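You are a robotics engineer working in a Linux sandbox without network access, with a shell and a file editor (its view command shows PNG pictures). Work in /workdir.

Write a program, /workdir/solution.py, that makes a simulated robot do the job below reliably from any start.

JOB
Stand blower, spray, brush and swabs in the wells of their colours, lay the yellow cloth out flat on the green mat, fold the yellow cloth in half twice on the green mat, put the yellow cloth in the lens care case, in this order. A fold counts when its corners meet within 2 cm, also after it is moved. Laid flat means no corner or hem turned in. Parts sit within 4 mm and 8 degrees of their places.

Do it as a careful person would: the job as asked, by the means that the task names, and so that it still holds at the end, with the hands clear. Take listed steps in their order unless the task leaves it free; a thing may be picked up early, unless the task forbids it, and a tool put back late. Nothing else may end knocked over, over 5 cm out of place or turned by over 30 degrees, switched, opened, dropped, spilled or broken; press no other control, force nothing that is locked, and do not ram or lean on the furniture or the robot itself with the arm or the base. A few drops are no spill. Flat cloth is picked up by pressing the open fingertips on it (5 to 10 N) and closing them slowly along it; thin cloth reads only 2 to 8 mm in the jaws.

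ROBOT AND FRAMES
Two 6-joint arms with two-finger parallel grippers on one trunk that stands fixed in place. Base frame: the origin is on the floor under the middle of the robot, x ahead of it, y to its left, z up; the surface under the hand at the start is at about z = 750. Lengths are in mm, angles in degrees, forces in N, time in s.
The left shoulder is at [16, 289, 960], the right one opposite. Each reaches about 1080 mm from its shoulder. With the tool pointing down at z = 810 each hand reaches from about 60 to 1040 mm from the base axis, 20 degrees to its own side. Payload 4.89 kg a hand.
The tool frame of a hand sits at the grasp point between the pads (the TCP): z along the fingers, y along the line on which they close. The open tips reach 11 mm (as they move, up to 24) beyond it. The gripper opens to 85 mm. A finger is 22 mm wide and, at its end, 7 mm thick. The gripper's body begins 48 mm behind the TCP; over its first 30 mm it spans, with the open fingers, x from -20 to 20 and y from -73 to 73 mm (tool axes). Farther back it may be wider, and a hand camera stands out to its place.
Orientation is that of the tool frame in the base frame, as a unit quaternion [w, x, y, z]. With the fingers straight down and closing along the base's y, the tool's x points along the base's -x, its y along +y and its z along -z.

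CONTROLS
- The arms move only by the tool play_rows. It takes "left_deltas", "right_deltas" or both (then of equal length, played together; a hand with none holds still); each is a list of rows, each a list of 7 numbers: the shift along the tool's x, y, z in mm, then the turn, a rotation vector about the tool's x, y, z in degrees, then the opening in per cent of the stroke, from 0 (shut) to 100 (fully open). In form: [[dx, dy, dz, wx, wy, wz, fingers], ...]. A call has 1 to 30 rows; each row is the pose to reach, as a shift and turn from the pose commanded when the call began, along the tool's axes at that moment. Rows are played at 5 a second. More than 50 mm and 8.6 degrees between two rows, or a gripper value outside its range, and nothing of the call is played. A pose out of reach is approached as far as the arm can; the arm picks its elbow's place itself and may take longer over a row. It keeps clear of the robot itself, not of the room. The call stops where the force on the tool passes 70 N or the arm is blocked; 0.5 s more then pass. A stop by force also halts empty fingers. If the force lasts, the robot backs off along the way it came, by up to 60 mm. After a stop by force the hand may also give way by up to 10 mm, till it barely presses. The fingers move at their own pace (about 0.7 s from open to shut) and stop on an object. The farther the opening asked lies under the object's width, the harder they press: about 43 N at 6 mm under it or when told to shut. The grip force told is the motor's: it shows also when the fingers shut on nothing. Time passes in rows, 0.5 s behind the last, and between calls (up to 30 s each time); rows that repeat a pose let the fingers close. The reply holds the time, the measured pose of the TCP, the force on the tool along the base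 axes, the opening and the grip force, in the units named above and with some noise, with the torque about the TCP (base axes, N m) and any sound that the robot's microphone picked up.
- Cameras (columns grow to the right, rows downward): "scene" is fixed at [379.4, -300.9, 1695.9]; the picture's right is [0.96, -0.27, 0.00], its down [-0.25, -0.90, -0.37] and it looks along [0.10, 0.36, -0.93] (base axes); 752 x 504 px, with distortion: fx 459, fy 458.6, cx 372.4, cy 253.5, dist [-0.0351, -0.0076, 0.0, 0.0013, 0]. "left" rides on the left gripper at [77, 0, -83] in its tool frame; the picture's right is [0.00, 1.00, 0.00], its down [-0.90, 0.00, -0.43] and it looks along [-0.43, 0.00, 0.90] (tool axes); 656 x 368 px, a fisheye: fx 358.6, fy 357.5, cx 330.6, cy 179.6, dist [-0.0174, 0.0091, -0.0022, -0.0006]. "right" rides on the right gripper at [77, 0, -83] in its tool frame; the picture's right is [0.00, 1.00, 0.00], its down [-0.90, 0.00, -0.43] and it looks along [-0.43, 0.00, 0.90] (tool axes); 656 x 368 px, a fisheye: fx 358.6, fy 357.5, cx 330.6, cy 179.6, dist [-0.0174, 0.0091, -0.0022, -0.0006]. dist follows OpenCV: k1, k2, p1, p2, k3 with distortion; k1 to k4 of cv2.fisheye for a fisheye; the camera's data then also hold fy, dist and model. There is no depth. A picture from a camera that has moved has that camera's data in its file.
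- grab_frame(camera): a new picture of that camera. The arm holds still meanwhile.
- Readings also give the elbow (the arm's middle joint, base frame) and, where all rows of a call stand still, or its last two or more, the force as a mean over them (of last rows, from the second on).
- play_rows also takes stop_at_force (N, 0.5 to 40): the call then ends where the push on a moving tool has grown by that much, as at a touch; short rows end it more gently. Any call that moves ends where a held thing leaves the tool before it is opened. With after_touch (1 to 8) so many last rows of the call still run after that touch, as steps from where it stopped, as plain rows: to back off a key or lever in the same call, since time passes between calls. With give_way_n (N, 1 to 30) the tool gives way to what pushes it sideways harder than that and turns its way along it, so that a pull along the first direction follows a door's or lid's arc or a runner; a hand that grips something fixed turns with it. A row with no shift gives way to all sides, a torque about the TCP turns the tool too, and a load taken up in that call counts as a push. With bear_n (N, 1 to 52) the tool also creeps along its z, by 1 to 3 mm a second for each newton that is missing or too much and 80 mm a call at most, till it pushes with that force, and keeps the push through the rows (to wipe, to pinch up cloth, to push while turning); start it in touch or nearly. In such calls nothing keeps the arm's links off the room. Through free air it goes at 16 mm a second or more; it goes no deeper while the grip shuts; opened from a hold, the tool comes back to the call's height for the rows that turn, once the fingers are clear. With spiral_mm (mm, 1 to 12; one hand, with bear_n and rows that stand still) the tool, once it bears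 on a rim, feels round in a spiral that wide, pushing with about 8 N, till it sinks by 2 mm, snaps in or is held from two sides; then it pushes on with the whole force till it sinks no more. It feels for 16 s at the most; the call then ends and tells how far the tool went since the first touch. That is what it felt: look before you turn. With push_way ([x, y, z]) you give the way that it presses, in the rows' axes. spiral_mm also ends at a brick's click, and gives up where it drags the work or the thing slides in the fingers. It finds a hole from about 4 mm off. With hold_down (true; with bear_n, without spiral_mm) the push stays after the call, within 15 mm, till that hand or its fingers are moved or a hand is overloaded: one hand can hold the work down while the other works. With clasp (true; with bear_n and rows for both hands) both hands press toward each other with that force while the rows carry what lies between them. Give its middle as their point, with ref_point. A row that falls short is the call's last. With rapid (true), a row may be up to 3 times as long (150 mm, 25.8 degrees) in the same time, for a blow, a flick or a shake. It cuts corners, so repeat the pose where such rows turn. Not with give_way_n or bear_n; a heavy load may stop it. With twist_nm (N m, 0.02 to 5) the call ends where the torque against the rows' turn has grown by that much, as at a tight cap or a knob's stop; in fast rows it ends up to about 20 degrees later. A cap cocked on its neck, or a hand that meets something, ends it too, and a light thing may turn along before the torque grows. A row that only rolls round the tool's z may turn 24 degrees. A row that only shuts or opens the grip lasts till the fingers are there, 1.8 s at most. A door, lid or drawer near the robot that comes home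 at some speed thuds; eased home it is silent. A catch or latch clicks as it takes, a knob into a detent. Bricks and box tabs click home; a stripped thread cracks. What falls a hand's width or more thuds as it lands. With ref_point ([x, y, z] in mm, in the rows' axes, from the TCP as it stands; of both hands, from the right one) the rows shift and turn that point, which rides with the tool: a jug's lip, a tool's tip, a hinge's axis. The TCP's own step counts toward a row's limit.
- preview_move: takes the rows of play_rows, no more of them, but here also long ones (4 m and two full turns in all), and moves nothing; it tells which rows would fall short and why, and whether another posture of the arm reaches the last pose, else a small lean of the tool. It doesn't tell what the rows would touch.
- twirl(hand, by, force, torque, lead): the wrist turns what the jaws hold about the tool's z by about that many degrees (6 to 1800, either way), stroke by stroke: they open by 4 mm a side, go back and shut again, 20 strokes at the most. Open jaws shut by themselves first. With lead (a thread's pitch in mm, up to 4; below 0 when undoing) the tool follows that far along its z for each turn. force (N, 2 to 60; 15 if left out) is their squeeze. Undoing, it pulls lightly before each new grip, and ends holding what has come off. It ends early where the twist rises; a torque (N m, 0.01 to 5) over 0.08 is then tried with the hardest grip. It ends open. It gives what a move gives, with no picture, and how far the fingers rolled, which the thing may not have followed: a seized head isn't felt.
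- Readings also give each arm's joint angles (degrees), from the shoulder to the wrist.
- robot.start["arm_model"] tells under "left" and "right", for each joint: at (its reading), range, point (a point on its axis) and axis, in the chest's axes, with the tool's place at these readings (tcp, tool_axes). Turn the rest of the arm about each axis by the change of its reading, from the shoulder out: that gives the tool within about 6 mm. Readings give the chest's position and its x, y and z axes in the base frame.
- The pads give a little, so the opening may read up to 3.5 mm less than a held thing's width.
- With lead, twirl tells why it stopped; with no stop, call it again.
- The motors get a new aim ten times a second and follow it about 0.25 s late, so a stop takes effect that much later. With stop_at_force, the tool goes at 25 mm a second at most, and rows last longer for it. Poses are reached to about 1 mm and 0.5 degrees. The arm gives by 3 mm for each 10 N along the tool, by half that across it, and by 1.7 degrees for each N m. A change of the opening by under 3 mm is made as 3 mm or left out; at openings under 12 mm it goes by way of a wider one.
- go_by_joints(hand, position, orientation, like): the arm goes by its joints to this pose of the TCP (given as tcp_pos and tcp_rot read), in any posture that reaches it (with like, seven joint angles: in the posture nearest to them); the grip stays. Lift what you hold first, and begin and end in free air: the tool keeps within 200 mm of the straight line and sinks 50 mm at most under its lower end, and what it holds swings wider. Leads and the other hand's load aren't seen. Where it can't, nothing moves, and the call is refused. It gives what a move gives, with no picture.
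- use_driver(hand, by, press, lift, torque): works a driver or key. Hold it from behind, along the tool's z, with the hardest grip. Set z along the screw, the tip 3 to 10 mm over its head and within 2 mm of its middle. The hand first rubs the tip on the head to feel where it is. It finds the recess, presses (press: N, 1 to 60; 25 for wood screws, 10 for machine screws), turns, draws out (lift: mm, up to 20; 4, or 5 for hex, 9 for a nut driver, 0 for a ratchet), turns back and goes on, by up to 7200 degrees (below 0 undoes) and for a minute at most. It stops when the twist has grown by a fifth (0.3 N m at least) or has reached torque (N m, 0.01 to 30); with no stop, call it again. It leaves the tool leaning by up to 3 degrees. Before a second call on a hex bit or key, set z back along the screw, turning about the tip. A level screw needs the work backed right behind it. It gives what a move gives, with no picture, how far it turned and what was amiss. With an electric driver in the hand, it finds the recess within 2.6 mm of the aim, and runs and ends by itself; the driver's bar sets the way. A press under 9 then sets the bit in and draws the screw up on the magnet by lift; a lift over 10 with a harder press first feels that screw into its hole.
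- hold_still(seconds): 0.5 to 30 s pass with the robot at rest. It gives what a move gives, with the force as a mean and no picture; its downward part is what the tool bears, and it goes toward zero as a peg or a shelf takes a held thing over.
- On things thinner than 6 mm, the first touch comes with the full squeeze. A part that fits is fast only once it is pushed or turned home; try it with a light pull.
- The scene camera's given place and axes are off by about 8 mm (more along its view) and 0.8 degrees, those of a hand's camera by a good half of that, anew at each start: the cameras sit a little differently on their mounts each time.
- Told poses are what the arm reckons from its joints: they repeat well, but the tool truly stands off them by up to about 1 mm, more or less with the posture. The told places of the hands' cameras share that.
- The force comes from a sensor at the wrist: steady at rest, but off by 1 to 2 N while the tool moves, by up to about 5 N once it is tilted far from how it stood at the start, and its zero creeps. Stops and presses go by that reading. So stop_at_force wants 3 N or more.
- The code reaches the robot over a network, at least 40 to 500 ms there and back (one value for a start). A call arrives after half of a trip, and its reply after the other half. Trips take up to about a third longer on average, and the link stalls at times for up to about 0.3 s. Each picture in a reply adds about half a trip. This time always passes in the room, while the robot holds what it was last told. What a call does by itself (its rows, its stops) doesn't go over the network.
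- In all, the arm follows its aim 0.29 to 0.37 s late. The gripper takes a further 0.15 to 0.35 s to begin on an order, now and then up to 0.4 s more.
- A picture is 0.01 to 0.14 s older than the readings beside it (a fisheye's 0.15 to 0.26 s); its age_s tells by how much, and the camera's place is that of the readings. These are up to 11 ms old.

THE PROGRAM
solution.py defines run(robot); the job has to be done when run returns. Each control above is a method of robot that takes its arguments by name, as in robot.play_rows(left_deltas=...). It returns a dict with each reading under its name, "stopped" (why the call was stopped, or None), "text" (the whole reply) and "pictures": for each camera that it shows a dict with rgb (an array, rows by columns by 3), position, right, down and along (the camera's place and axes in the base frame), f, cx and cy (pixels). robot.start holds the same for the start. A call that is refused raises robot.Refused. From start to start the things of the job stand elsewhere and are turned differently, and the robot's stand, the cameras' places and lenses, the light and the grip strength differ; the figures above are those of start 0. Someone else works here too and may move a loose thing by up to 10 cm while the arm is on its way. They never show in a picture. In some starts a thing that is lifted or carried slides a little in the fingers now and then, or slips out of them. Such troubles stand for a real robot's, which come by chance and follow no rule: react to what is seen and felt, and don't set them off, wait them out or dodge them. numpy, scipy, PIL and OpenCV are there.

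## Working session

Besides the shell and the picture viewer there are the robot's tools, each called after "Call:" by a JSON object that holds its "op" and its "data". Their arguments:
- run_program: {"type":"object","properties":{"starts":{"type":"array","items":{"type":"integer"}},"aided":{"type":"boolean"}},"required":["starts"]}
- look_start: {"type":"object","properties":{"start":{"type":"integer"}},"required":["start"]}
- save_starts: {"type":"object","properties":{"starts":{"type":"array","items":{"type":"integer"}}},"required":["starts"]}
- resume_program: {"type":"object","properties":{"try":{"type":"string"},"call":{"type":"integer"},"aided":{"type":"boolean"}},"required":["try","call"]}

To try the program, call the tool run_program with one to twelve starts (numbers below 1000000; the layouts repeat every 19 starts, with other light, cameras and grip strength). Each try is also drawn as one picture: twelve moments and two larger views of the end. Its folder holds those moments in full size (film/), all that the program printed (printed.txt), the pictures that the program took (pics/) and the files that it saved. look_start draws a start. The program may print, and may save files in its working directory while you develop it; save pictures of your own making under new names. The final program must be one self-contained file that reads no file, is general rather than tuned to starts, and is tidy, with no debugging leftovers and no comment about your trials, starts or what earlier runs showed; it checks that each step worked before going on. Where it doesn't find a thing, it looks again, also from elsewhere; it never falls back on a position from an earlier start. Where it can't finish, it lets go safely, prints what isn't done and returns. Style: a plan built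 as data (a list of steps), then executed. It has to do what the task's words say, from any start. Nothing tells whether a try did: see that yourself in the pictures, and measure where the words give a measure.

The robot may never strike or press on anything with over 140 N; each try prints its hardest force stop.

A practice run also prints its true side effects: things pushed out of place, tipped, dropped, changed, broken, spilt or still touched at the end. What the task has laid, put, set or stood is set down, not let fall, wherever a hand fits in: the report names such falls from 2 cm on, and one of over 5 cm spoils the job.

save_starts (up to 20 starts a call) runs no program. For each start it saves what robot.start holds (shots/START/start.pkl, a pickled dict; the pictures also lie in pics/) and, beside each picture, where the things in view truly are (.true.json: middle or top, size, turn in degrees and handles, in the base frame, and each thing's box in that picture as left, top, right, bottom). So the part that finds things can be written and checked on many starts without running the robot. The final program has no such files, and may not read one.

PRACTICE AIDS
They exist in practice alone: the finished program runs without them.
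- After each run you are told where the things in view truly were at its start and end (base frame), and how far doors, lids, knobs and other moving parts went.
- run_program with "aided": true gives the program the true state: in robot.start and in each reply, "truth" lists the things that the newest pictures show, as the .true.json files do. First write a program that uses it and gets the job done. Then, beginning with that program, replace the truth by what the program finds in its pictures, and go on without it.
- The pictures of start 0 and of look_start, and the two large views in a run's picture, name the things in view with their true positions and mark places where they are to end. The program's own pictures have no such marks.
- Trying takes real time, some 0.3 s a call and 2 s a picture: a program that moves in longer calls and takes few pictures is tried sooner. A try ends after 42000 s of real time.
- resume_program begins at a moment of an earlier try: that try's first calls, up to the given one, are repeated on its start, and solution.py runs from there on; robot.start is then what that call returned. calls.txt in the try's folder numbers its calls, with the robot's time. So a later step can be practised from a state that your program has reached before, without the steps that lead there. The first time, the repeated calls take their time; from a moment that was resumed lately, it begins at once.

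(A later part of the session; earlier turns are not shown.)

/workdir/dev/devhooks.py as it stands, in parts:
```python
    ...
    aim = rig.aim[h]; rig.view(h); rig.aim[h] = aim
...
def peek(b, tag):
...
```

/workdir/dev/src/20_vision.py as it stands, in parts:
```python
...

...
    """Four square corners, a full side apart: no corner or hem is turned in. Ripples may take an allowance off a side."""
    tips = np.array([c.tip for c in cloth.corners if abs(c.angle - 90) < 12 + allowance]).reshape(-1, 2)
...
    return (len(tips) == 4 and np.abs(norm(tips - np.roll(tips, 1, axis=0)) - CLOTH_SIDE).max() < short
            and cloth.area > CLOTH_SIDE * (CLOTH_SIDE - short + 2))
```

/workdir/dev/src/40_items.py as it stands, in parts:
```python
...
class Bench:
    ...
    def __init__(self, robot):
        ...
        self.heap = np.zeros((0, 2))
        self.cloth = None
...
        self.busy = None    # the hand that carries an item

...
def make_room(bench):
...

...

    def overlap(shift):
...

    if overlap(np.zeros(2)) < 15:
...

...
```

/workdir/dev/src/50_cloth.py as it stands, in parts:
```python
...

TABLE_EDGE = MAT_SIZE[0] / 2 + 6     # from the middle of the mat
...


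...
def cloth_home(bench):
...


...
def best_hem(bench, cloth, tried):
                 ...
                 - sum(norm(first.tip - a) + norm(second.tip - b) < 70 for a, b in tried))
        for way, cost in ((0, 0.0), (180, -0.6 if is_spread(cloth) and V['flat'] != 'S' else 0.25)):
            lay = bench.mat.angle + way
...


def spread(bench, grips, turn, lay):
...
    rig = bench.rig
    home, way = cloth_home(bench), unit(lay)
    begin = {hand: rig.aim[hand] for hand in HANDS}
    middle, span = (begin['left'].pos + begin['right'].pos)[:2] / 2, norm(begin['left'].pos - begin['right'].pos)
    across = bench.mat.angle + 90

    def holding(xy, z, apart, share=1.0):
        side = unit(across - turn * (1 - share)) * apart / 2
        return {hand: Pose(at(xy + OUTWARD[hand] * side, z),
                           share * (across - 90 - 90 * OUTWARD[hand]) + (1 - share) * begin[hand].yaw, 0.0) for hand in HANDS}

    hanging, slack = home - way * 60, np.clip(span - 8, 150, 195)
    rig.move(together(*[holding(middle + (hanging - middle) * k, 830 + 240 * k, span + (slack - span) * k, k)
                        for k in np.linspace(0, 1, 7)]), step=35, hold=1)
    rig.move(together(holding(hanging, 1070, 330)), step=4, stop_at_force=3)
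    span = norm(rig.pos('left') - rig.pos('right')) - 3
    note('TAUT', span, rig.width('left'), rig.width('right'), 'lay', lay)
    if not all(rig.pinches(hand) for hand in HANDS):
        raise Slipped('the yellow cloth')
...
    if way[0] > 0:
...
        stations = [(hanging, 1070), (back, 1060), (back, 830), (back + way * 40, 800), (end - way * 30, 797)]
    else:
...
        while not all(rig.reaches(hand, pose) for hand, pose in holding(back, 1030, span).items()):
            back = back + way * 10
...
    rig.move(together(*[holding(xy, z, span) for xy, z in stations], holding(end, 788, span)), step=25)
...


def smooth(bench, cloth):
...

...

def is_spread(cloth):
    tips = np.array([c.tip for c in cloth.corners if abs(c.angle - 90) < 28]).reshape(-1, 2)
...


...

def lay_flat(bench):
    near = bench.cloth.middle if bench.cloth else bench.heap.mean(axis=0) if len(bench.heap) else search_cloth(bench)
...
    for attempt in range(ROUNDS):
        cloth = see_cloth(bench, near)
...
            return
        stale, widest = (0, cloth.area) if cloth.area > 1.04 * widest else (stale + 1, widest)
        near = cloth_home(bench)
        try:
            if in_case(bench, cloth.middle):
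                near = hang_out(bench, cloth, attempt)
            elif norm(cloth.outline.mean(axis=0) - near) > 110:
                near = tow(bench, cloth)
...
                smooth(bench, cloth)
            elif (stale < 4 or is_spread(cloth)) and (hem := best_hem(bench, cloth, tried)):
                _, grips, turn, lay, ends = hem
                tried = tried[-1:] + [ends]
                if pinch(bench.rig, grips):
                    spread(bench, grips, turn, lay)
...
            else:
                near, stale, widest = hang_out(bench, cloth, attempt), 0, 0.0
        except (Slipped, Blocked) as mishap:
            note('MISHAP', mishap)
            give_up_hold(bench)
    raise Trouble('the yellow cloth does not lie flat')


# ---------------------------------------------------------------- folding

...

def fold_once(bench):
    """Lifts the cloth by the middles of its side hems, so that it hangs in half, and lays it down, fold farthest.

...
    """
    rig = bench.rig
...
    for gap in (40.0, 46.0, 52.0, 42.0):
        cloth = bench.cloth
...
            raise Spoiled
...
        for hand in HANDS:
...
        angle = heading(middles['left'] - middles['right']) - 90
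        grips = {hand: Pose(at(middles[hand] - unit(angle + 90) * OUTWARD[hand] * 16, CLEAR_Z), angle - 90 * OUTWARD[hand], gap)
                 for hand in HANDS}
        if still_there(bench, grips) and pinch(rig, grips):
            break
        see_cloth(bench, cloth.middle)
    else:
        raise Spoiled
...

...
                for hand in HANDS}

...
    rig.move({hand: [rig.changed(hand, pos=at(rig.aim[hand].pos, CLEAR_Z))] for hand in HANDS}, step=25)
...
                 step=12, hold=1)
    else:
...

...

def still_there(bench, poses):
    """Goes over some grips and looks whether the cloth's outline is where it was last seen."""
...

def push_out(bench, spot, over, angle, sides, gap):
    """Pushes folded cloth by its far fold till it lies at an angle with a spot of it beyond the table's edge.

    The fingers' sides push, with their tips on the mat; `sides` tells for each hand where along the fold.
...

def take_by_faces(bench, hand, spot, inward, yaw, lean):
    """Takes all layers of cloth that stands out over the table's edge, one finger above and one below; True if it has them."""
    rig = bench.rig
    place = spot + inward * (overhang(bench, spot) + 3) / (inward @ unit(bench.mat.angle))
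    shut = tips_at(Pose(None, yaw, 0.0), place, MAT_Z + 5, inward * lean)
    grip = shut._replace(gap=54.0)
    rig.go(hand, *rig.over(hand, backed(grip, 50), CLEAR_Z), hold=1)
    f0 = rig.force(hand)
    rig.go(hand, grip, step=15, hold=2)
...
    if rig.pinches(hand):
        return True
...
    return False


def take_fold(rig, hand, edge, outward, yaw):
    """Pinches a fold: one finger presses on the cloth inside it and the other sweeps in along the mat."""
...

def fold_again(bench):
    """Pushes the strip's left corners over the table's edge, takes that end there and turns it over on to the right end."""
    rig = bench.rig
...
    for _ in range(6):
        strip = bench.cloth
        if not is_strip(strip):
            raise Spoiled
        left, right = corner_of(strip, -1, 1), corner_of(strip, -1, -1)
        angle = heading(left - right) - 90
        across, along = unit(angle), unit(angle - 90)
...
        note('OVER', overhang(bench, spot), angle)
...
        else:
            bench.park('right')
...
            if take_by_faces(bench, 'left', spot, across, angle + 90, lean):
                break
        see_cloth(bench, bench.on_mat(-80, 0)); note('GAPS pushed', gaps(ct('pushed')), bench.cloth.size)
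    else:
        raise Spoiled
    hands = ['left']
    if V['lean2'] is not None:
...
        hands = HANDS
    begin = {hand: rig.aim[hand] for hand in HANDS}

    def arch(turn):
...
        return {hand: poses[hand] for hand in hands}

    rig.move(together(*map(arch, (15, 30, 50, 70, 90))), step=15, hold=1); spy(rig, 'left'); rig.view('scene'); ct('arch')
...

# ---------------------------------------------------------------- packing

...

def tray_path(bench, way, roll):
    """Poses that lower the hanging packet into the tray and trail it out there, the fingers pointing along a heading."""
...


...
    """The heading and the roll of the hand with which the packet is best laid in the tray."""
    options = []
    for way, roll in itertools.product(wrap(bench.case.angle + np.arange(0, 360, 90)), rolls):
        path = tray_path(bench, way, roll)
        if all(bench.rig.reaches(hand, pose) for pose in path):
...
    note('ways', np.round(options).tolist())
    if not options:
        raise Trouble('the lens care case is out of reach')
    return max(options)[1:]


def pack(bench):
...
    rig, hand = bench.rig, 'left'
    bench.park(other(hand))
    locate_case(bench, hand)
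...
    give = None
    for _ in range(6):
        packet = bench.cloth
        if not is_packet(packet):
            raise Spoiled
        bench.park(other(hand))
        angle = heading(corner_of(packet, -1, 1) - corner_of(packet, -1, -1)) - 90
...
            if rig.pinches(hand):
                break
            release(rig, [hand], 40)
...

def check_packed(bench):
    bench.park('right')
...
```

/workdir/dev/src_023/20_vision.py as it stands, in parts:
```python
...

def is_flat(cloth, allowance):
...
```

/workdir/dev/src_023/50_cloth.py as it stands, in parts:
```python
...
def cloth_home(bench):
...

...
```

```bash
cd /workdir; cp -r dev/src dev/src_023; python3 - <<'EOF'
p='dev/src/40_items.py'; s=open(p).read()
s=s.replace('''    def overlap(shift):
        return max(-box_distance(rim + shift, bench.mat.middle, WORK_SIZE, bench.mat.angle).min(), 0)
''','''    wells = on_case(case, [item.well for item in ITEMS])

    def overlap(shift):
        """How far the case is in the way of the cloth, or its items in the way of a hand's camera."""
        return max(0, *(-box_distance(points + shift, bench.mat.middle, WORK_SIZE + [0, 2 * more], bench.mat.angle).min()
                        for points, more in ((rim, 0), (wells, 78))))
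''')
s=s.replace("        self.cloth = None\n","        self.cloth = None\n        self.ridge = 0      # which hem of the cloth was held last: 1 the far one, -1 the near one\n")
open(p,'w').write(s)

p='dev/src/50_cloth.py'; s=open(p).read()
def cut(a,b,new):
    global s
    i=s.index(a); j=s.index(b,i) if b else len(s); s=s[:i]+new+s[j:]
s=s.replace('''TABLE_EDGE = MAT_SIZE[0] / 2 + 6     # from the middle of the mat
''','''TABLE_EDGE = MAT_SIZE[0] / 2 + 6     # from the middle of the mat
HOME_Y = -14.0
# The way of the fingertips, ahead and up in shares of the hanging length, on which cloth lies down without a kink.
TRAIL = np.array([(0, 1), (0.3, 0.87), (0.5, 0.74), (0.77, 0.5), (0.95, 0.26), (1.03, 0.1)])
''').replace("return bench.on_mat(0, -8)","return bench.on_mat(0, HOME_Y)")
s=s.replace("(180, -0.6 if is_spread(cloth) else 0.25)","(180, -0.6 if is_spread(cloth) and V['flat'] != 'S' else 0.25)")
cut("def spread(","def is_spread",'''def spread(bench, grips, turn, lay):
    """Lifts the pinched hem, draws it taut and trails the cloth out over the mat, a little too far."""
    rig = bench.rig
    home, way = cloth_home(bench), unit(lay)
    begin = {hand: rig.aim[hand] for hand in HANDS}
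    middle, span = (begin['left'].pos + begin['right'].pos)[:2] / 2, norm(begin['left'].pos - begin['right'].pos)
    across = bench.mat.angle + 90

    def holding(xy, z, apart, share=1.0):
        side = unit(across - turn * (1 - share)) * apart / 2
        return {hand: Pose(at(xy + OUTWARD[hand] * side, z),
                           share * (across - 90 - 90 * OUTWARD[hand]) + (1 - share) * begin[hand].yaw, 0.0) for hand in HANDS}

    hanging, slack = home - way * 60, np.clip(span - 8, 150, 195)
    rig.move(together(*[holding(middle + (hanging - middle) * k, 830 + 240 * k, span + (slack - span) * k, k)
                        for k in np.linspace(0, 1, 7)]), step=35, hold=1)
    rig.move(together(holding(hanging, 1070, 330)), step=4, stop_at_force=3)
    span = norm(rig.pos('left') - rig.pos('right')) - 3
    note('TAUT', span, rig.width('left'), rig.width('right'), 'lay', lay)
    if not all(rig.pinches(hand) for hand in HANDS):
        raise Slipped('the yellow cloth')
    end = home + way * 118
    if way[0] > 0:
        back = home - way * (TABLE_EDGE + 19)
        stations = [(hanging, 1070), (back, 1060), (back, 830), (back + way * 40, 800), (end - way * 30, 797)]
    else:
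        back = home - way * 125
        while not all(rig.reaches(hand, pose) for hand, pose in holding(back, 1030, span).items()):
            back = back + way * 10
        stations = [(back, 1030), *[(back + way * ahead, MAT_Z + 24 + rise) for ahead, rise in TRAIL[:-1] * 212]]
        if V['flat'] == 'B':
            end = home + way * (TABLE_EDGE + 10)
    rig.move(together(*[holding(xy, z, span) for xy, z in stations], holding(end, 788, span)), step=25)
    release(rig, HANDS, 44, height=10)
    bench.ridge = int(np.sign(way[0]))


def smooth(bench, cloth):
    """Draws the cloth to the middle of the mat, away from the hem that was held, so that the ridge there is pulled flat.

    Of each hand one fingertip presses on the cloth by a leading corner, and the other is beyond the hem.
    """
    rig, lead = bench.rig, -bench.ridge
    gap, end_gap = (76.0, 44.0) if V['draw'] == 'close' else (56.0, 56.0)
    grips, ends = {}, {}
    for hand in HANDS:
        corner = corner_of(cloth, lead, OUTWARD[hand])
        shift = bench.on_mat(lead * 132, OUTWARD[hand] * CLOTH_SIDE / 2 + HOME_Y) - corner
        shift[1] = np.clip(shift[1], -abs(shift[0]) / 2, abs(shift[0]) / 2)
        place = corner - turned([lead * (38 - gap / 2), OUTWARD[hand] * 26], cloth.angle)
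        grips[hand] = Pose(at(place, CLEAR_Z), cloth.angle - 90 * OUTWARD[hand], gap)
        ends[hand] = place + shift - unit(cloth.angle) * lead * (gap - end_gap) / 2
        note('DRAW', hand, corner, shift)
    touch_down(rig, grips, 7)
    rig.move({hand: [rig.changed(hand, pos=at(ends[hand], rig.aim[hand].pos[2]), gap=end_gap)] for hand in HANDS},
             step=4 if V['draw'] == 'fast' else 1.5, hold=1, bear_n=7)
    rig.move({hand: [rig.changed(hand, 45)] for hand in HANDS}, step=20)


''')
cut("def lay_flat(","# ---------------------------------------------------------------- folding",'''def lay_flat(bench):
    near = bench.cloth.middle if bench.cloth else bench.heap.mean(axis=0) if len(bench.heap) else search_cloth(bench)
    tried, stale, widest, draws = [], 0, 0.0, 0
    for attempt in range(ROUNDS):
        cloth = see_cloth(bench, near)
        square = is_spread(cloth) and abs(cloth.angle - bench.mat.angle) < 25
        short = 132 + (turned(cloth.outline - bench.mat.middle, -bench.mat.angle)[:, 0] * bench.ridge).min()
        to_smooth = square and draws > 0 and (short > 15 or not is_on_mat(bench, cloth)) and cloth.area > 0.83 * CLOTH_SIDE ** 2
        if is_flat(cloth, 0 if to_smooth else V['allow'] + attempt) and is_on_mat(bench, cloth):
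            return
        stale, widest = (0, cloth.area) if cloth.area > 1.04 * widest else (stale + 1, widest)
        near = cloth_home(bench)
        try:
            if in_case(bench, cloth.middle):
                near = hang_out(bench, cloth, attempt)
            elif norm(cloth.outline.mean(axis=0) - near) > 110:
                near = tow(bench, cloth)
            elif to_smooth and (overhang(bench, cloth.outline).max() > -4 or V['flat'] == 'S' and is_flat(cloth, 8, 22)):
                draws, stale = draws - 1, stale - 1
                smooth(bench, cloth)
            elif (stale < 4 or is_spread(cloth)) and (hem := best_hem(bench, cloth, tried)):
                _, grips, turn, lay, ends = hem
                tried = tried[-1:] + [ends]
                if pinch(bench.rig, grips):
                    spread(bench, grips, turn, lay)
                    tried, draws = [], 2
                    if attempt > 4: V['flat'] = 'S'
            else:
                near, stale, widest = hang_out(bench, cloth, attempt), 0, 0.0
        except (Slipped, Blocked) as mishap:
            note('MISHAP', mishap)
            give_up_hold(bench)
    raise Trouble('the yellow cloth does not lie flat')


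''')
cut("def fold_once(","def still_there",'''def fold_once(bench):
    """Lifts the cloth by the middles of its side hems, so that it hangs in half, and lays it down, fold farthest.

    It is laid slanted, with its left corners near the table's edge, where the second fold begins.
    """
    rig = bench.rig
    slant = fold_slant(bench)
    for gap in (40.0, 46.0, 52.0, 42.0):
        cloth = bench.cloth
        if not is_flat(cloth, 8, 22):
            raise Spoiled
        middles = {}
        for hand in HANDS:
            near, far = (corner_of(cloth, x, OUTWARD[hand]) for x in (-1, 1))
            middles[hand] = (near + far) / 2 + unit(cloth.angle) * bench.ridge * (CLOTH_SIDE - norm(far - near)) / 2
        angle = heading(middles['left'] - middles['right']) - 90
        grips = {hand: Pose(at(middles[hand] - unit(angle + 90) * OUTWARD[hand] * 16, CLEAR_Z), angle - 90 * OUTWARD[hand], gap)
                 for hand in HANDS}
        if still_there(bench, grips) and pinch(rig, grips):
            break
        see_cloth(bench, cloth.middle)
    else:
        raise Spoiled
    half, angle, length = norm(grips['left'].pos - grips['right'].pos) / 2, bench.mat.angle + slant, 106

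    def holding(xy, rise, angle=angle):
        return {hand: Pose(at(xy + unit(angle + 90) * OUTWARD[hand] * half, MAT_Z + 24 + rise), angle - 90 * OUTWARD[hand], 0.0)
                for hand in HANDS}

    hems = strip_corner(bench, slant, -V['inside']) + unit(angle - 90) * CLOTH_SIDE / 2
    end = hems + unit(angle) * length
    rig.move({hand: [rig.changed(hand, pos=at(rig.aim[hand].pos, CLEAR_Z))] for hand in HANDS}, step=25)
    if V['fold1'] == 'arc':
        touch = hems - unit(angle) * 8
        rig.move(together(holding(touch, 128)), step=25, hold=4)
        rig.move(together(*[holding(touch + unit(angle) * ahead, rise) for ahead, rise in TRAIL[:-1] * length], holding(end, 11)),
                 step=12, hold=1)
    else:
        out = bench.on_mat(-TABLE_EDGE - 22, HOME_Y)
        rig.move(together(holding(out, 128, bench.mat.angle)), step=25, hold=2)
        rig.move(together(holding(out, 62, bench.mat.angle), holding(out + (end - out) * 0.35, 32, angle - 0.65 * slant), holding(end, 11)),
                 step=15, hold=1)
    spy(rig, 'left'); note('GAPS held1', gaps(ct('held1')))
    release(rig, HANDS, 30)
    strip = see_cloth(bench, (hems + end) / 2)
    note('GAPS fold1', gaps(ct('fold1')), strip.size)
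    if not is_strip(strip):
        raise Spoiled


def strip_corner(bench, slant, over):
    """Where the left corners of a slanted strip are when they are a length beyond the table's edge."""
    return bench.on_mat(-TABLE_EDGE - over, HOME_Y + turned([-CLOTH_SIDE / 4, CLOTH_SIDE / 2], slant)[1])


def turns_over(bench, spot, angle, lean):
    """Whether the left arm, leaning, can turn over the end of a strip from a spot at the table's edge."""
    arch = [tips_at(Pose(None, angle + 90 - turn, 0.0), spot + unit(angle - 90) * 212 * turn / 180,
                    MAT_Z + 5 + 80 * unit(turn)[1], unit(angle) * lean) for turn in range(0, 181, 45)]
    return bench.rig.can_follow('left', [*bench.rig.over('left', backed(arch[0], 50), CLEAR_Z), *arch])


def fold_slant(bench):
    """The least slant of the strip at which the second fold is in reach."""
    slant = next((slant for slant in (V['slant'], 25)
                  if turns_over(bench, strip_corner(bench, slant, 0) - [0, 16], bench.mat.angle + slant, 42)), 30)
    note('SLANT', slant)
    return slant


''')
s=s.replace('''def push_out(bench, spot, over, angle, sides, gap):
    """Pushes folded cloth by its far fold till it lies at an angle with a spot of it beyond the table's edge.
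''','''def push_out(bench, spot, over, angle, sides, gap):
    """Pushes folded cloth by its far fold till it lies at an angle with a spot of it beyond the table's edge.
''')
cut("def take_by_faces(","def take_fold",'''def take_by_faces(bench, hand, spot, inward, yaw, lean):
    """Takes all layers of cloth that stands out over the table's edge, one finger above and one below; True if it has them."""
    rig = bench.rig
    place = spot + inward * (overhang(bench, spot) + 3) / (inward @ unit(bench.mat.angle))
    shut = tips_at(Pose(None, yaw, 0.0), place, MAT_Z + 5, inward * lean)
    grip = shut._replace(gap=54.0)
    rig.go(hand, *rig.over(hand, backed(grip, 50), CLEAR_Z), hold=1)
    f0 = rig.force(hand)
    rig.go(hand, grip, step=15, hold=2)
    spy(rig, hand); note('ATGRIP', rig.pos(hand) - grip.pos, rig.force(hand) - f0); ct('at grip')
    closing = [grip._replace(gap=gap) for gap in (42, 30, 18, 0)]
    if V['dig']:
        up = at(inward * unit(lean)[0], unit(lean)[1])
        raised = [shut._replace(pos=shut.pos + up * 11 + at(inward * ahead, 0), gap=22.0) for ahead in (-4, V['dig'] / 2, V['dig'])]
        shut = shut._replace(pos=shut.pos + at(inward * V['dig'], 2))
        closing = [closing[0], *raised, between(raised[-1], shut, 0.5), shut]
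    rig.go(hand, *closing, hold=2)
    note('FACE', rig.width(hand), rig.pos(hand) - shut.pos, rig.force(hand) - f0); spy(rig, hand); ct('gripped')
    if rig.pinches(hand):
        return True
    rig.go(hand, shut._replace(gap=14.0), hold=2)
    rig.go(hand, grip, backed(grip, 50), step=15)
    return False


''')
cut("def fold_again(","# ---------------------------------------------------------------- packing",'''def fold_again(bench):
    """Pushes the strip's left corners over the table's edge, takes that end there and turns it over on to the right end."""
    rig = bench.rig
    slant, give = fold_slant(bench), None
    for _ in range(6):
        strip = bench.cloth
        if not is_strip(strip):
            raise Spoiled
        left, right = corner_of(strip, -1, 1), corner_of(strip, -1, -1)
        angle = heading(left - right) - 90
        across, along = unit(angle), unit(angle - 90)
        spot = left + along * 15
        short = V['over'] - overhang(bench, spot)
        note('OVER', overhang(bench, spot), angle)
        if short > 3:
            give = 12 if give is None else min(give + short, 25)
            push_out(bench, spot, V['over'] + give, bench.mat.angle + slant, {'left': 92, 'right': -92}, 28.0)
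        else:
            bench.park('right')
            lean = next((lean for lean in (50, 45, 40) if turns_over(bench, spot, angle, lean)), 35); note('LEAN', lean)
            if take_by_faces(bench, 'left', spot, across, angle + 90, lean):
                break
        see_cloth(bench, bench.on_mat(-80, 0)); note('GAPS pushed', gaps(ct('pushed')), bench.cloth.size)
    else:
        raise Spoiled
    hands = ['left']
    if V['lean2'] is not None:
        take_fold(rig, 'right', edge_along(strip, spot + across * 60, across), across, angle - 90)
        hands = HANDS
    begin = {hand: rig.aim[hand] for hand in HANDS}

    def arch(turn):
        cos, sin = unit(turn)
        shift, z = along * (norm(left - right) - 30) * (1 - cos) / 2, MAT_Z + 5 + 15 * turn / 180 + 72 * sin
        poses = {'left': tips_at(Pose(None, angle + 90 - turn, 0.0), tip_of(begin['left'])[:2] + shift, z, across * (lean + V['more'] * sin)),
                 'right': tips_at(Pose(None, angle - 90 + turn, 0.0), tip_of(begin['right'])[:2] + shift - across * 14 * sin, z,
                                  -across * (V['lean2'] or 0) * unit(turn / 2)[1])}
        return {hand: poses[hand] for hand in hands}

    rig.move(together(*map(arch, (15, 30, 50, 70, 90))), step=15, hold=1); spy(rig, 'left'); rig.view('scene'); ct('arch')
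    rig.move(together(*map(arch, (110, 130, 150, 165, 180))), step=12, hold=1); spy(rig, 'left'); note('GAPS down', gaps(ct('down')), [rig.width(h) for h in HANDS])
    if 'right' in hands:
        rig.go('right', rig.changed('right', gap=30.0), hold=2)
        rig.go('right', backed(rig.aim['right'], 40), rig.changed('right', pos=rig.aim['right'].pos + at(along * 130, 130), lean=(0.0, 0.0)), step=20)
        spy(rig, 'right'); ct('helper off')
    open_away(rig, 'left', across, V['open'], 25)
    packet = see_cloth(bench, box_corner(strip, 0, -0.5))
    note('GAPS fold2', gaps(ct('fold2')), packet.size)
    if not is_packet(packet):
        raise Spoiled
    bench.park('right')
    dab(bench, 'left', packet, right, MAT_Z)
    see_cloth(bench, packet.middle); note('GAPS dabbed', gaps(ct('dabbed')), bench.cloth.size)


def dab(bench, hand, packet, near, level):
    """Presses down the packet's corner by a place."""
    rig = bench.rig
    tip = min((corner_of(packet, x, y) for x in (-1, 1) for y in (-1, 1)), key=lambda xy: norm(xy - near))
    place = tip + unit(heading(packet.middle - tip)) * 13
    yaw = max(rig.yaws(hand, place, packet.angle, 90), key=lambda yaw: min(hand_clearance(bench, place, yaw), 30))
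    touch_down(rig, {hand: Pose(at(place, CLEAR_Z), yaw, 0.0)}, 4, level + 12)
    note('DAB', rig.pos(hand), rig.force(hand))
    rig.go(hand, rig.changed(hand, 50), step=20)


''')
cut("def tray_path(","def check_packed",'''def tray_path(bench, way, roll):
    """Poses that lower the hanging packet into the tray and trail it out there, the fingers pointing along a heading."""
    touch = on_case(bench.case, TRAY_MIDDLE) + unit(way) * 66 + unit(way - 90) * (CLOTH_SIDE / 4 - V['spot']) * (V['pack'] == 'A')
    length = 104 if V['pack'] == 'A' else 96
    return [tips_at(Pose(None, way + roll, 0.0), touch - unit(way) * back, CASE_FLOOR_Z + 2 + max(rise, 18), unit(way) * 35)
            for back, rise in ((0, 227), (0, length + 25), *(TRAIL * length + [0, 4]))]


def tray_way(bench, hand, rolls, liked):
    """The heading and the roll of the hand with which the packet is best laid in the tray."""
    options = []
    for way, roll in itertools.product(wrap(bench.case.angle + np.arange(0, 360, 90)), rolls):
        path = tray_path(bench, way, roll)
        if all(bench.rig.reaches(hand, pose) for pose in path):
            options.append((min(*(hand_room(bench, pose) for pose in path), 25) - 0.1 * abs(way - liked) - 0.01 * roll, way, roll))
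    note('ways', np.round(options).tolist())
    if not options:
        raise Trouble('the lens care case is out of reach')
    return max(options)[1:]


def pack(bench):
    """Takes all four layers of the packet and trails it into the tray."""
    rig, hand = bench.rig, 'left'
    bench.park(other(hand))
    locate_case(bench, hand)
    liked = 10 if V['pack'] == 'A' else -30
    _, roll = tray_way(bench, hand, (-90, 90) if V['pack'] == 'A' else (90,), liked)
    give = None
    for _ in range(6):
        packet = bench.cloth
        if not is_packet(packet):
            raise Spoiled
        bench.park(other(hand))
        angle = heading(corner_of(packet, -1, 1) - corner_of(packet, -1, -1)) - 90
        if V['pack'] == 'F':
            inward = unit(packet.angle - 90)
            take_fold(rig, hand, edge_along(packet, packet.middle, -inward), -inward, packet.angle - 90 + roll)
            if rig.pinches(hand):
                break
            release(rig, [hand], 40)
        else:
            inward = unit(angle)
            spot = edge_along(packet, corner_of(packet, -1, -1) + turned([30, V['spot']], angle), -inward)
            short = V['over2'] - overhang(bench, spot)
            note('OVER2', overhang(bench, spot), angle)
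            if short > 4:
                give = 8 if give is None else min(give + short, 25)
                push_out(bench, spot, V['over2'] + give, bench.mat.angle - 3, {hand: 0}, 64.0)
            elif take_by_faces(bench, hand, spot, inward, angle + roll, 45):
                break
        see_cloth(bench, packet.middle); note('GAPS pushed2', gaps(ct('pushed2')), bench.cloth.size)
    else:
        raise Spoiled
    begin, bench.busy = rig.aim[hand], hand
    lean = norm(np.array(begin.lean))
    rig.go(hand, *[tips_at(begin, tip_of(begin)[:2] + inward * ahead, MAT_Z + rise, inward * (lean + (35 - lean) * share))
                   for ahead, rise, share in ((0, 25, 0.2), (20, 65, 0.6), (60, 110, 1), (75, 140, 1), (75, 230, 1))], step=20, hold=2)
    spy(rig, hand); rig.view('scene'); note('GAPS hang', gaps(ct('hang')), rig.width(hand))
    way, _ = tray_way(bench, hand, [roll], liked)
    rig.go(hand, tray_path(bench, way, roll)[0], step=30, hold=2)
    bench.case = find_case([rig.view(hand), rig.view('scene')], bench.case.middle, 130) or bench.case
    way, _ = tray_way(bench, hand, [roll], liked)
    path = tray_path(bench, way, roll)
    rig.go(hand, *path[:2], step=20, hold=3); spy(rig, hand); ct('over tray')
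    rig.go(hand, *path[2:], step=12, hold=1); spy(rig, hand); note('GAPS laid', gaps(ct('laid')), rig.force(hand))
    bench.busy = None
    open_away(rig, hand, unit(way), 30.0, 14)
    check_packed(bench)
    stack = on_case(bench.case, TRAY_MIDDLE) + turned([-60, -60] if V['pack'] == 'A' else [60, -60], way)
    dab(bench, hand, bench.cloth, stack, CASE_FLOOR_Z + 2)
    check_packed(bench)


''')
open(p,'w').write(s)
p='dev/src/20_vision.py'; s=open(p).read()
s=s.replace("def is_flat(cloth, allowance):","def is_flat(cloth, allowance, most=16):").replace("    short = 8 + min(allowance, 8)\n","    short = most if most > 16 else 8 + min(allowance, 8)\n")
open(p,'w').write(s)
p='dev/devhooks.py'; s=open(p).read()
s=s.replace("V = dict(hook=10, air=6, slant=14, over=17, lean2=45, near=0, spot=42, over2=19)","V = dict(flat='S', draw='slow', allow=2, fold1='arc', inside=18, slant=18, over=13, dig=0, lean2=30, more=0, open=24., pack='F', spot=42, over2=17)")
open(p,'w').write(s)
EOF
cat > dev/e18.py <<'EOF'
def topple(b, item, where):
    rig = b.rig; rng = np.random.default_rng(START)
    xy = on_case(b.case, TRAY_MIDDLE + [55, 0]) if where == 'tray' else free_spot(b, item) + rng.uniform(-15, 15, 2)
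    if item.name not in b.loose: return
    hand = next((h for h in HANDS[::-1] if all(rig.reaches(h, Pose(at(p, CLEAR_Z), 0., OPEN), 25) for p in (xy, b.loose[item.name]))), None)
    if hand is None: return
    b.park(other(hand))
    if not pick_item(b, hand, item, 0.): return
    above = rig.changed(hand, pos=at(xy, 762 + item.grip_height + 10)); rig.go(hand, *carry_path(b, item, rig.aim[hand], above), step=30)
    lean = unit(above.yaw + 180 + rng.uniform(-25, 25)) * -38
    rig.go(hand, above._replace(lean=lean, pos=at(xy, 758 + item.grip_height * .79 + item.width * .3)), hold=1); b.busy = None
    rig.go(hand, rig.changed(hand, gap=OPEN), hold=4); rig.go(hand, rig.changed(hand, 100, lean=(0., 0.))); note('TOPPLED', item.name, where)
def lenient(f, item=None):
    def g(b):
        try:
            if item and V.get('topple') and ITEMS[V['topple'][0]] is item:
                try: topple(b, item, V['topple'][1])
                except (Slipped, Blocked) as e: note('topple mishap', e); clear_hands(b)
            f(b)
        except Exception as e:
            note('TROUBLE', e, traceback.format_exc()[-500:]); print('trouble', e)
            if f is lay_flat and not is_flat(see_cloth(b, b.cloth.middle), 8, 22): raise
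            if f is not lay_flat: clear_hands(b)
    return g
TABLE = {
 152: dict(flat='S', draw='slow', fold1='arc', over=14, dig=0, lean2=30, open=24., pack='F'),
 153: dict(flat='B', draw='slow', fold1='comb', over=14, dig=8, lean2=0, open=40., pack='A'),
 154: dict(flat='S', draw='fast', fold1='comb', over=11, dig=8, lean2=30, open=24., pack='A', topple=(3, 'mat')),
 155: dict(flat='S', draw='close', fold1='arc', over=14, dig=0, lean2=None, more=20, open=40., pack='F'),
 156: dict(flat='B', draw='close', fold1='arc', over=11, dig=8, lean2=0, open=24., pack='F', topple=(0, 'mat')),
 157: dict(flat='S', draw='slow', fold1='comb', over=14, dig=0, lean2=30, more=15, open=40., pack='A'),
 159: dict(flat='S', draw='close', fold1='arc', over=17, dig=0, lean2=0, open=24., pack='A'),
 160: dict(flat='S', draw='fast', fold1='arc', over=14, dig=8, lean2=30, open=40., pack='F'),
 162: dict(flat='B', draw='fast', fold1='arc', over=14, dig=8, lean2=None, more=20, open=24., pack='A'),
 164: dict(flat='S', draw='slow', fold1='comb', over=11, dig=0, lean2=0, open=40., pack='F', topple=(2, 'tray')),
 168: dict(flat='B', draw='slow', fold1='arc', over=17, dig=8, lean2=30, more=15, open=24., pack='F'),
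 170: dict(flat='S', draw='close', fold1='comb', over=14, dig=0, lean2=30, open=24., pack='A'),
}
class Late(BaseException): pass
_play = Rig.play
def _timed(s, rows, options):
    if time.time() - T0 > 5700: raise Late
    return _play(s, rows, options)
Rig.play = _timed
def run(robot):
    global SETBACKS, ROUNDS, ITEM_TRIES
    b = Bench(Spy(robot)); V.update(tol=36, **TABLE[START]); note('V', V); SETBACKS = 0; ROUNDS = 10; ITEM_TRIES = 4
    plan = [s._replace(action=lenient(s.action, ITEMS[k - 1] if 1 <= k <= 4 else None)) if 1 <= k <= 7 else s for k, s in enumerate(PLAN)]
    try: print(len(execute(b, plan)), 'left'); b.park(*HANDS)
    except BaseException: note(traceback.format_exc()); print('exception')
EOF
dev/mk.sh; cat > /tmp/mk18.py <<'EOF'
import sys; sys.argv=['x','152']; sys.path.insert(0,'/workdir/dev')
from mock import *
exec(open('/workdir/dev/e18.py').read(), lib.__dict__)
Mock.preview_move=lambda s,**k: {'text':'ok'}
path='/workdir/runs/007_start64/state_room.pkl'
def bench(shapes):
    m=Mock(shapes,pickle.load(open(path,'rb'))['readings']); b=load_state(Spy(m),path); b.rig.mounts={}; return b,m
lib.locate_case=lambda bench,hand,view=None: bench.case
lib.find_case=lambda *a: None
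V0=dict(V)
def stage(f,shapes,pushes=()):
    b,m=bench(shapes); pushes=list(pushes); po=lib.push_out; di=lib.smooth; db=lib.dab
    def p(*a): po(*a); m.shapes=pushes.pop(0)
    def d(*a): di(*a); m.shapes=pushes.pop(0)
    lib.push_out=p; lib.smooth=d
    if f is not lay_flat: see_cloth(b,shapes[0].mean(0))
    f(b); lib.push_out=po; lib.smooth=di; print('done',f.__name__,round(DEV['t']),end='; ')
for st in (152,153,155,156):
    V.update(V0); V.update(tol=36,**lib.TABLE[st]); print('\n',st,end=' ')
    stage(lay_flat,[rec('007_start64/v117'),rec('007_start49/v161'),box_corners([495,2],[215,246],2) if V['flat']=='B' else box_corners([564,2],[232,246],2)],[[box_corners([545,2],[246,246],1)]])
    stage(fold_once,[box_corners([545,2],[246,246],1),box_corners([505,-4],[124,246],18)])
    stage(fold_again,[box_corners([505,-4],[124,246],18)],[[box_corners([468,-4],[124,246],18),box_corners([487,-62],[126,126],18)]])
    b,m=bench([0]); tray=on_case(b.case,TRAY_MIDDLE)
    if V['pack']=='A': stage(pack,[box_corners([487,-62],[126,126],18)],[[box_corners([435,-60],[126,126],-3),box_corners(tray,[126,126],b.case.angle)]])
    else: stage(pack,[box_corners([487,-62],[126,126],18),box_corners(tray,[126,126],b.case.angle)])
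lib.seize=lambda *a: False
b,m=bench([box_corners([600,-300],[100,100],0)]); it=ITEMS[2]; b.stood=list(ITEMS[:2])
print(fetch(b,it,Sight(at(on_case(b.case,(85,-70)),768),at(unit(b.case.angle+90),0))),on_case(b.case,(85,-35)),on_case(b.case,(0,-35)))
b.rig.go('left',Pose(at([500,100],850),0.,15.)); set_down(b,'left',it); print(b.loose)
EOF
time python3 /tmp/mk18.py
```

```text
 152 done lay_flat 96; done fold_once 32; done fold_again 81; done pack 48; 
 153 done lay_flat 104; done fold_once 32; done fold_again 80; done pack 68; 
 155 done lay_flat 94; done fold_once 32; done fold_again 63; done pack 48; 
 156 done lay_flat 102; done fold_once 32; done fold_again 80; done pack 48; [605.08 273.26] [628.74 265.2 ] [548.29 292.62]
{'brush': array([492.14, -51.02])}
real	0m21.946s
user	0m29.243s
sys	0m2.174s
```

```bash
cd /workdir; ls; cat dev/mk.sh; wc -l dev/src/*.py dev/devhooks.py dev/e18.py; cat dev/e18.py
```

```text
dev
pics
plotl.py
runs
shots
solution.py
start0
summ.py
summ.txt
truth.py
#!/bin/bash
cd /workdir/dev; cat src/*.py devhooks.py > lib.py
if [ $# -gt 0 ]; then cat lib.py "$@" > ../solution.py; fi
   219 dev/src/10_camera.py
   542 dev/src/20_vision.py
   185 dev/src/30_motion.py
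   608 dev/src/40_items.py
   676 dev/src/50_cloth.py
    56 dev/src/90_main.py
    64 dev/devhooks.py
    50 dev/e18.py
  2400 total
def topple(b, item, where):
    rig = b.rig; rng = np.random.default_rng(START)
    xy = on_case(b.case, TRAY_MIDDLE + [55, 0]) if where == 'tray' else free_spot(b, item) + rng.uniform(-15, 15, 2)
    if item.name not in b.loose: return
    hand = next((h for h in HANDS[::-1] if all(rig.reaches(h, Pose(at(p, CLEAR_Z), 0., OPEN), 25) for p in (xy, b.loose[item.name]))), None)
    if hand is None: return
    b.park(other(hand))
    if not pick_item(b, hand, item, 0.): return
    above = rig.changed(hand, pos=at(xy, 762 + item.grip_height + 10)); rig.go(hand, *carry_path(b, item, rig.aim[hand], above), step=30)
    lean = unit(above.yaw + 180 + rng.uniform(-25, 25)) * -38
    rig.go(hand, above._replace(lean=lean, pos=at(xy, 758 + item.grip_height * .79 + item.width * .3)), hold=1); b.busy = None
    rig.go(hand, rig.changed(hand, gap=OPEN), hold=4); rig.go(hand, rig.changed(hand, 100, lean=(0., 0.))); note('TOPPLED', item.name, where)
def lenient(f, item=None):
    def g(b):
        try:
            if item and V.get('topple') and ITEMS[V['topple'][0]] is item:
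                try: topple(b, item, V['topple'][1])
                except (Slipped, Blocked) as e: note('topple mishap', e); clear_hands(b)
            f(b)
        except Exception as e:
            note('TROUBLE', e, traceback.format_exc()[-500:]); print('trouble', e)
            if f is lay_flat and not is_flat(see_cloth(b, b.cloth.middle), 8, 22): raise
            if f is not lay_flat: clear_hands(b)
    return g
TABLE = {
 152: dict(flat='S', draw='slow', fold1='arc', over=14, dig=0, lean2=30, open=24., pack='F'),
 153: dict(flat='B', draw='slow', fold1='comb', over=14, dig=8, lean2=0, open=40., pack='A'),
 154: dict(flat='S', draw='fast', fold1='comb', over=11, dig=8, lean2=30, open=24., pack='A', topple=(3, 'mat')),
 155: dict(flat='S', draw='close', fold1='arc', over=14, dig=0, lean2=None, more=20, open=40., pack='F'),
 156: dict(flat='B', draw='close', fold1='arc', over=11, dig=8, lean2=0, open=24., pack='F', topple=(0, 'mat')),
 157: dict(flat='S', draw='slow', fold1='comb', over=14, dig=0, lean2=30, more=15, open=40., pack='A'),
 159: dict(flat='S', draw='close', fold1='arc', over=17, dig=0, lean2=0, open=24., pack='A'),
 160: dict(flat='S', draw='fast', fold1='arc', over=14, dig=8, lean2=30, open=40., pack='F'),
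 162: dict(flat='B', draw='fast', fold1='arc', over=14, dig=8, lean2=None, more=20, open=24., pack='A'),
 164: dict(flat='S', draw='slow', fold1='comb', over=11, dig=0, lean2=0, open=40., pack='F', topple=(2, 'tray')),
 168: dict(flat='B', draw='slow', fold1='arc', over=17, dig=8, lean2=30, more=15, open=24., pack='F'),
 170: dict(flat='S', draw='close', fold1='comb', over=14, dig=0, lean2=30, open=24., pack='A'),
}
class Late(BaseException): pass
_play = Rig.play
def _timed(s, rows, options):
    if time.time() - T0 > 5700: raise Late
    return _play(s, rows, options)
Rig.play = _timed
def run(robot):
    global SETBACKS, ROUNDS, ITEM_TRIES
    b = Bench(Spy(robot)); V.update(tol=36, **TABLE[START]); note('V', V); SETBACKS = 0; ROUNDS = 10; ITEM_TRIES = 4
    plan = [s._replace(action=lenient(s.action, ITEMS[k - 1] if 1 <= k <= 4 else None)) if 1 <= k <= 7 else s for k, s in enumerate(PLAN)]
    try: print(len(execute(b, plan)), 'left'); b.park(*HANDS)
    except BaseException: note(traceback.format_exc()); print('exception')
```

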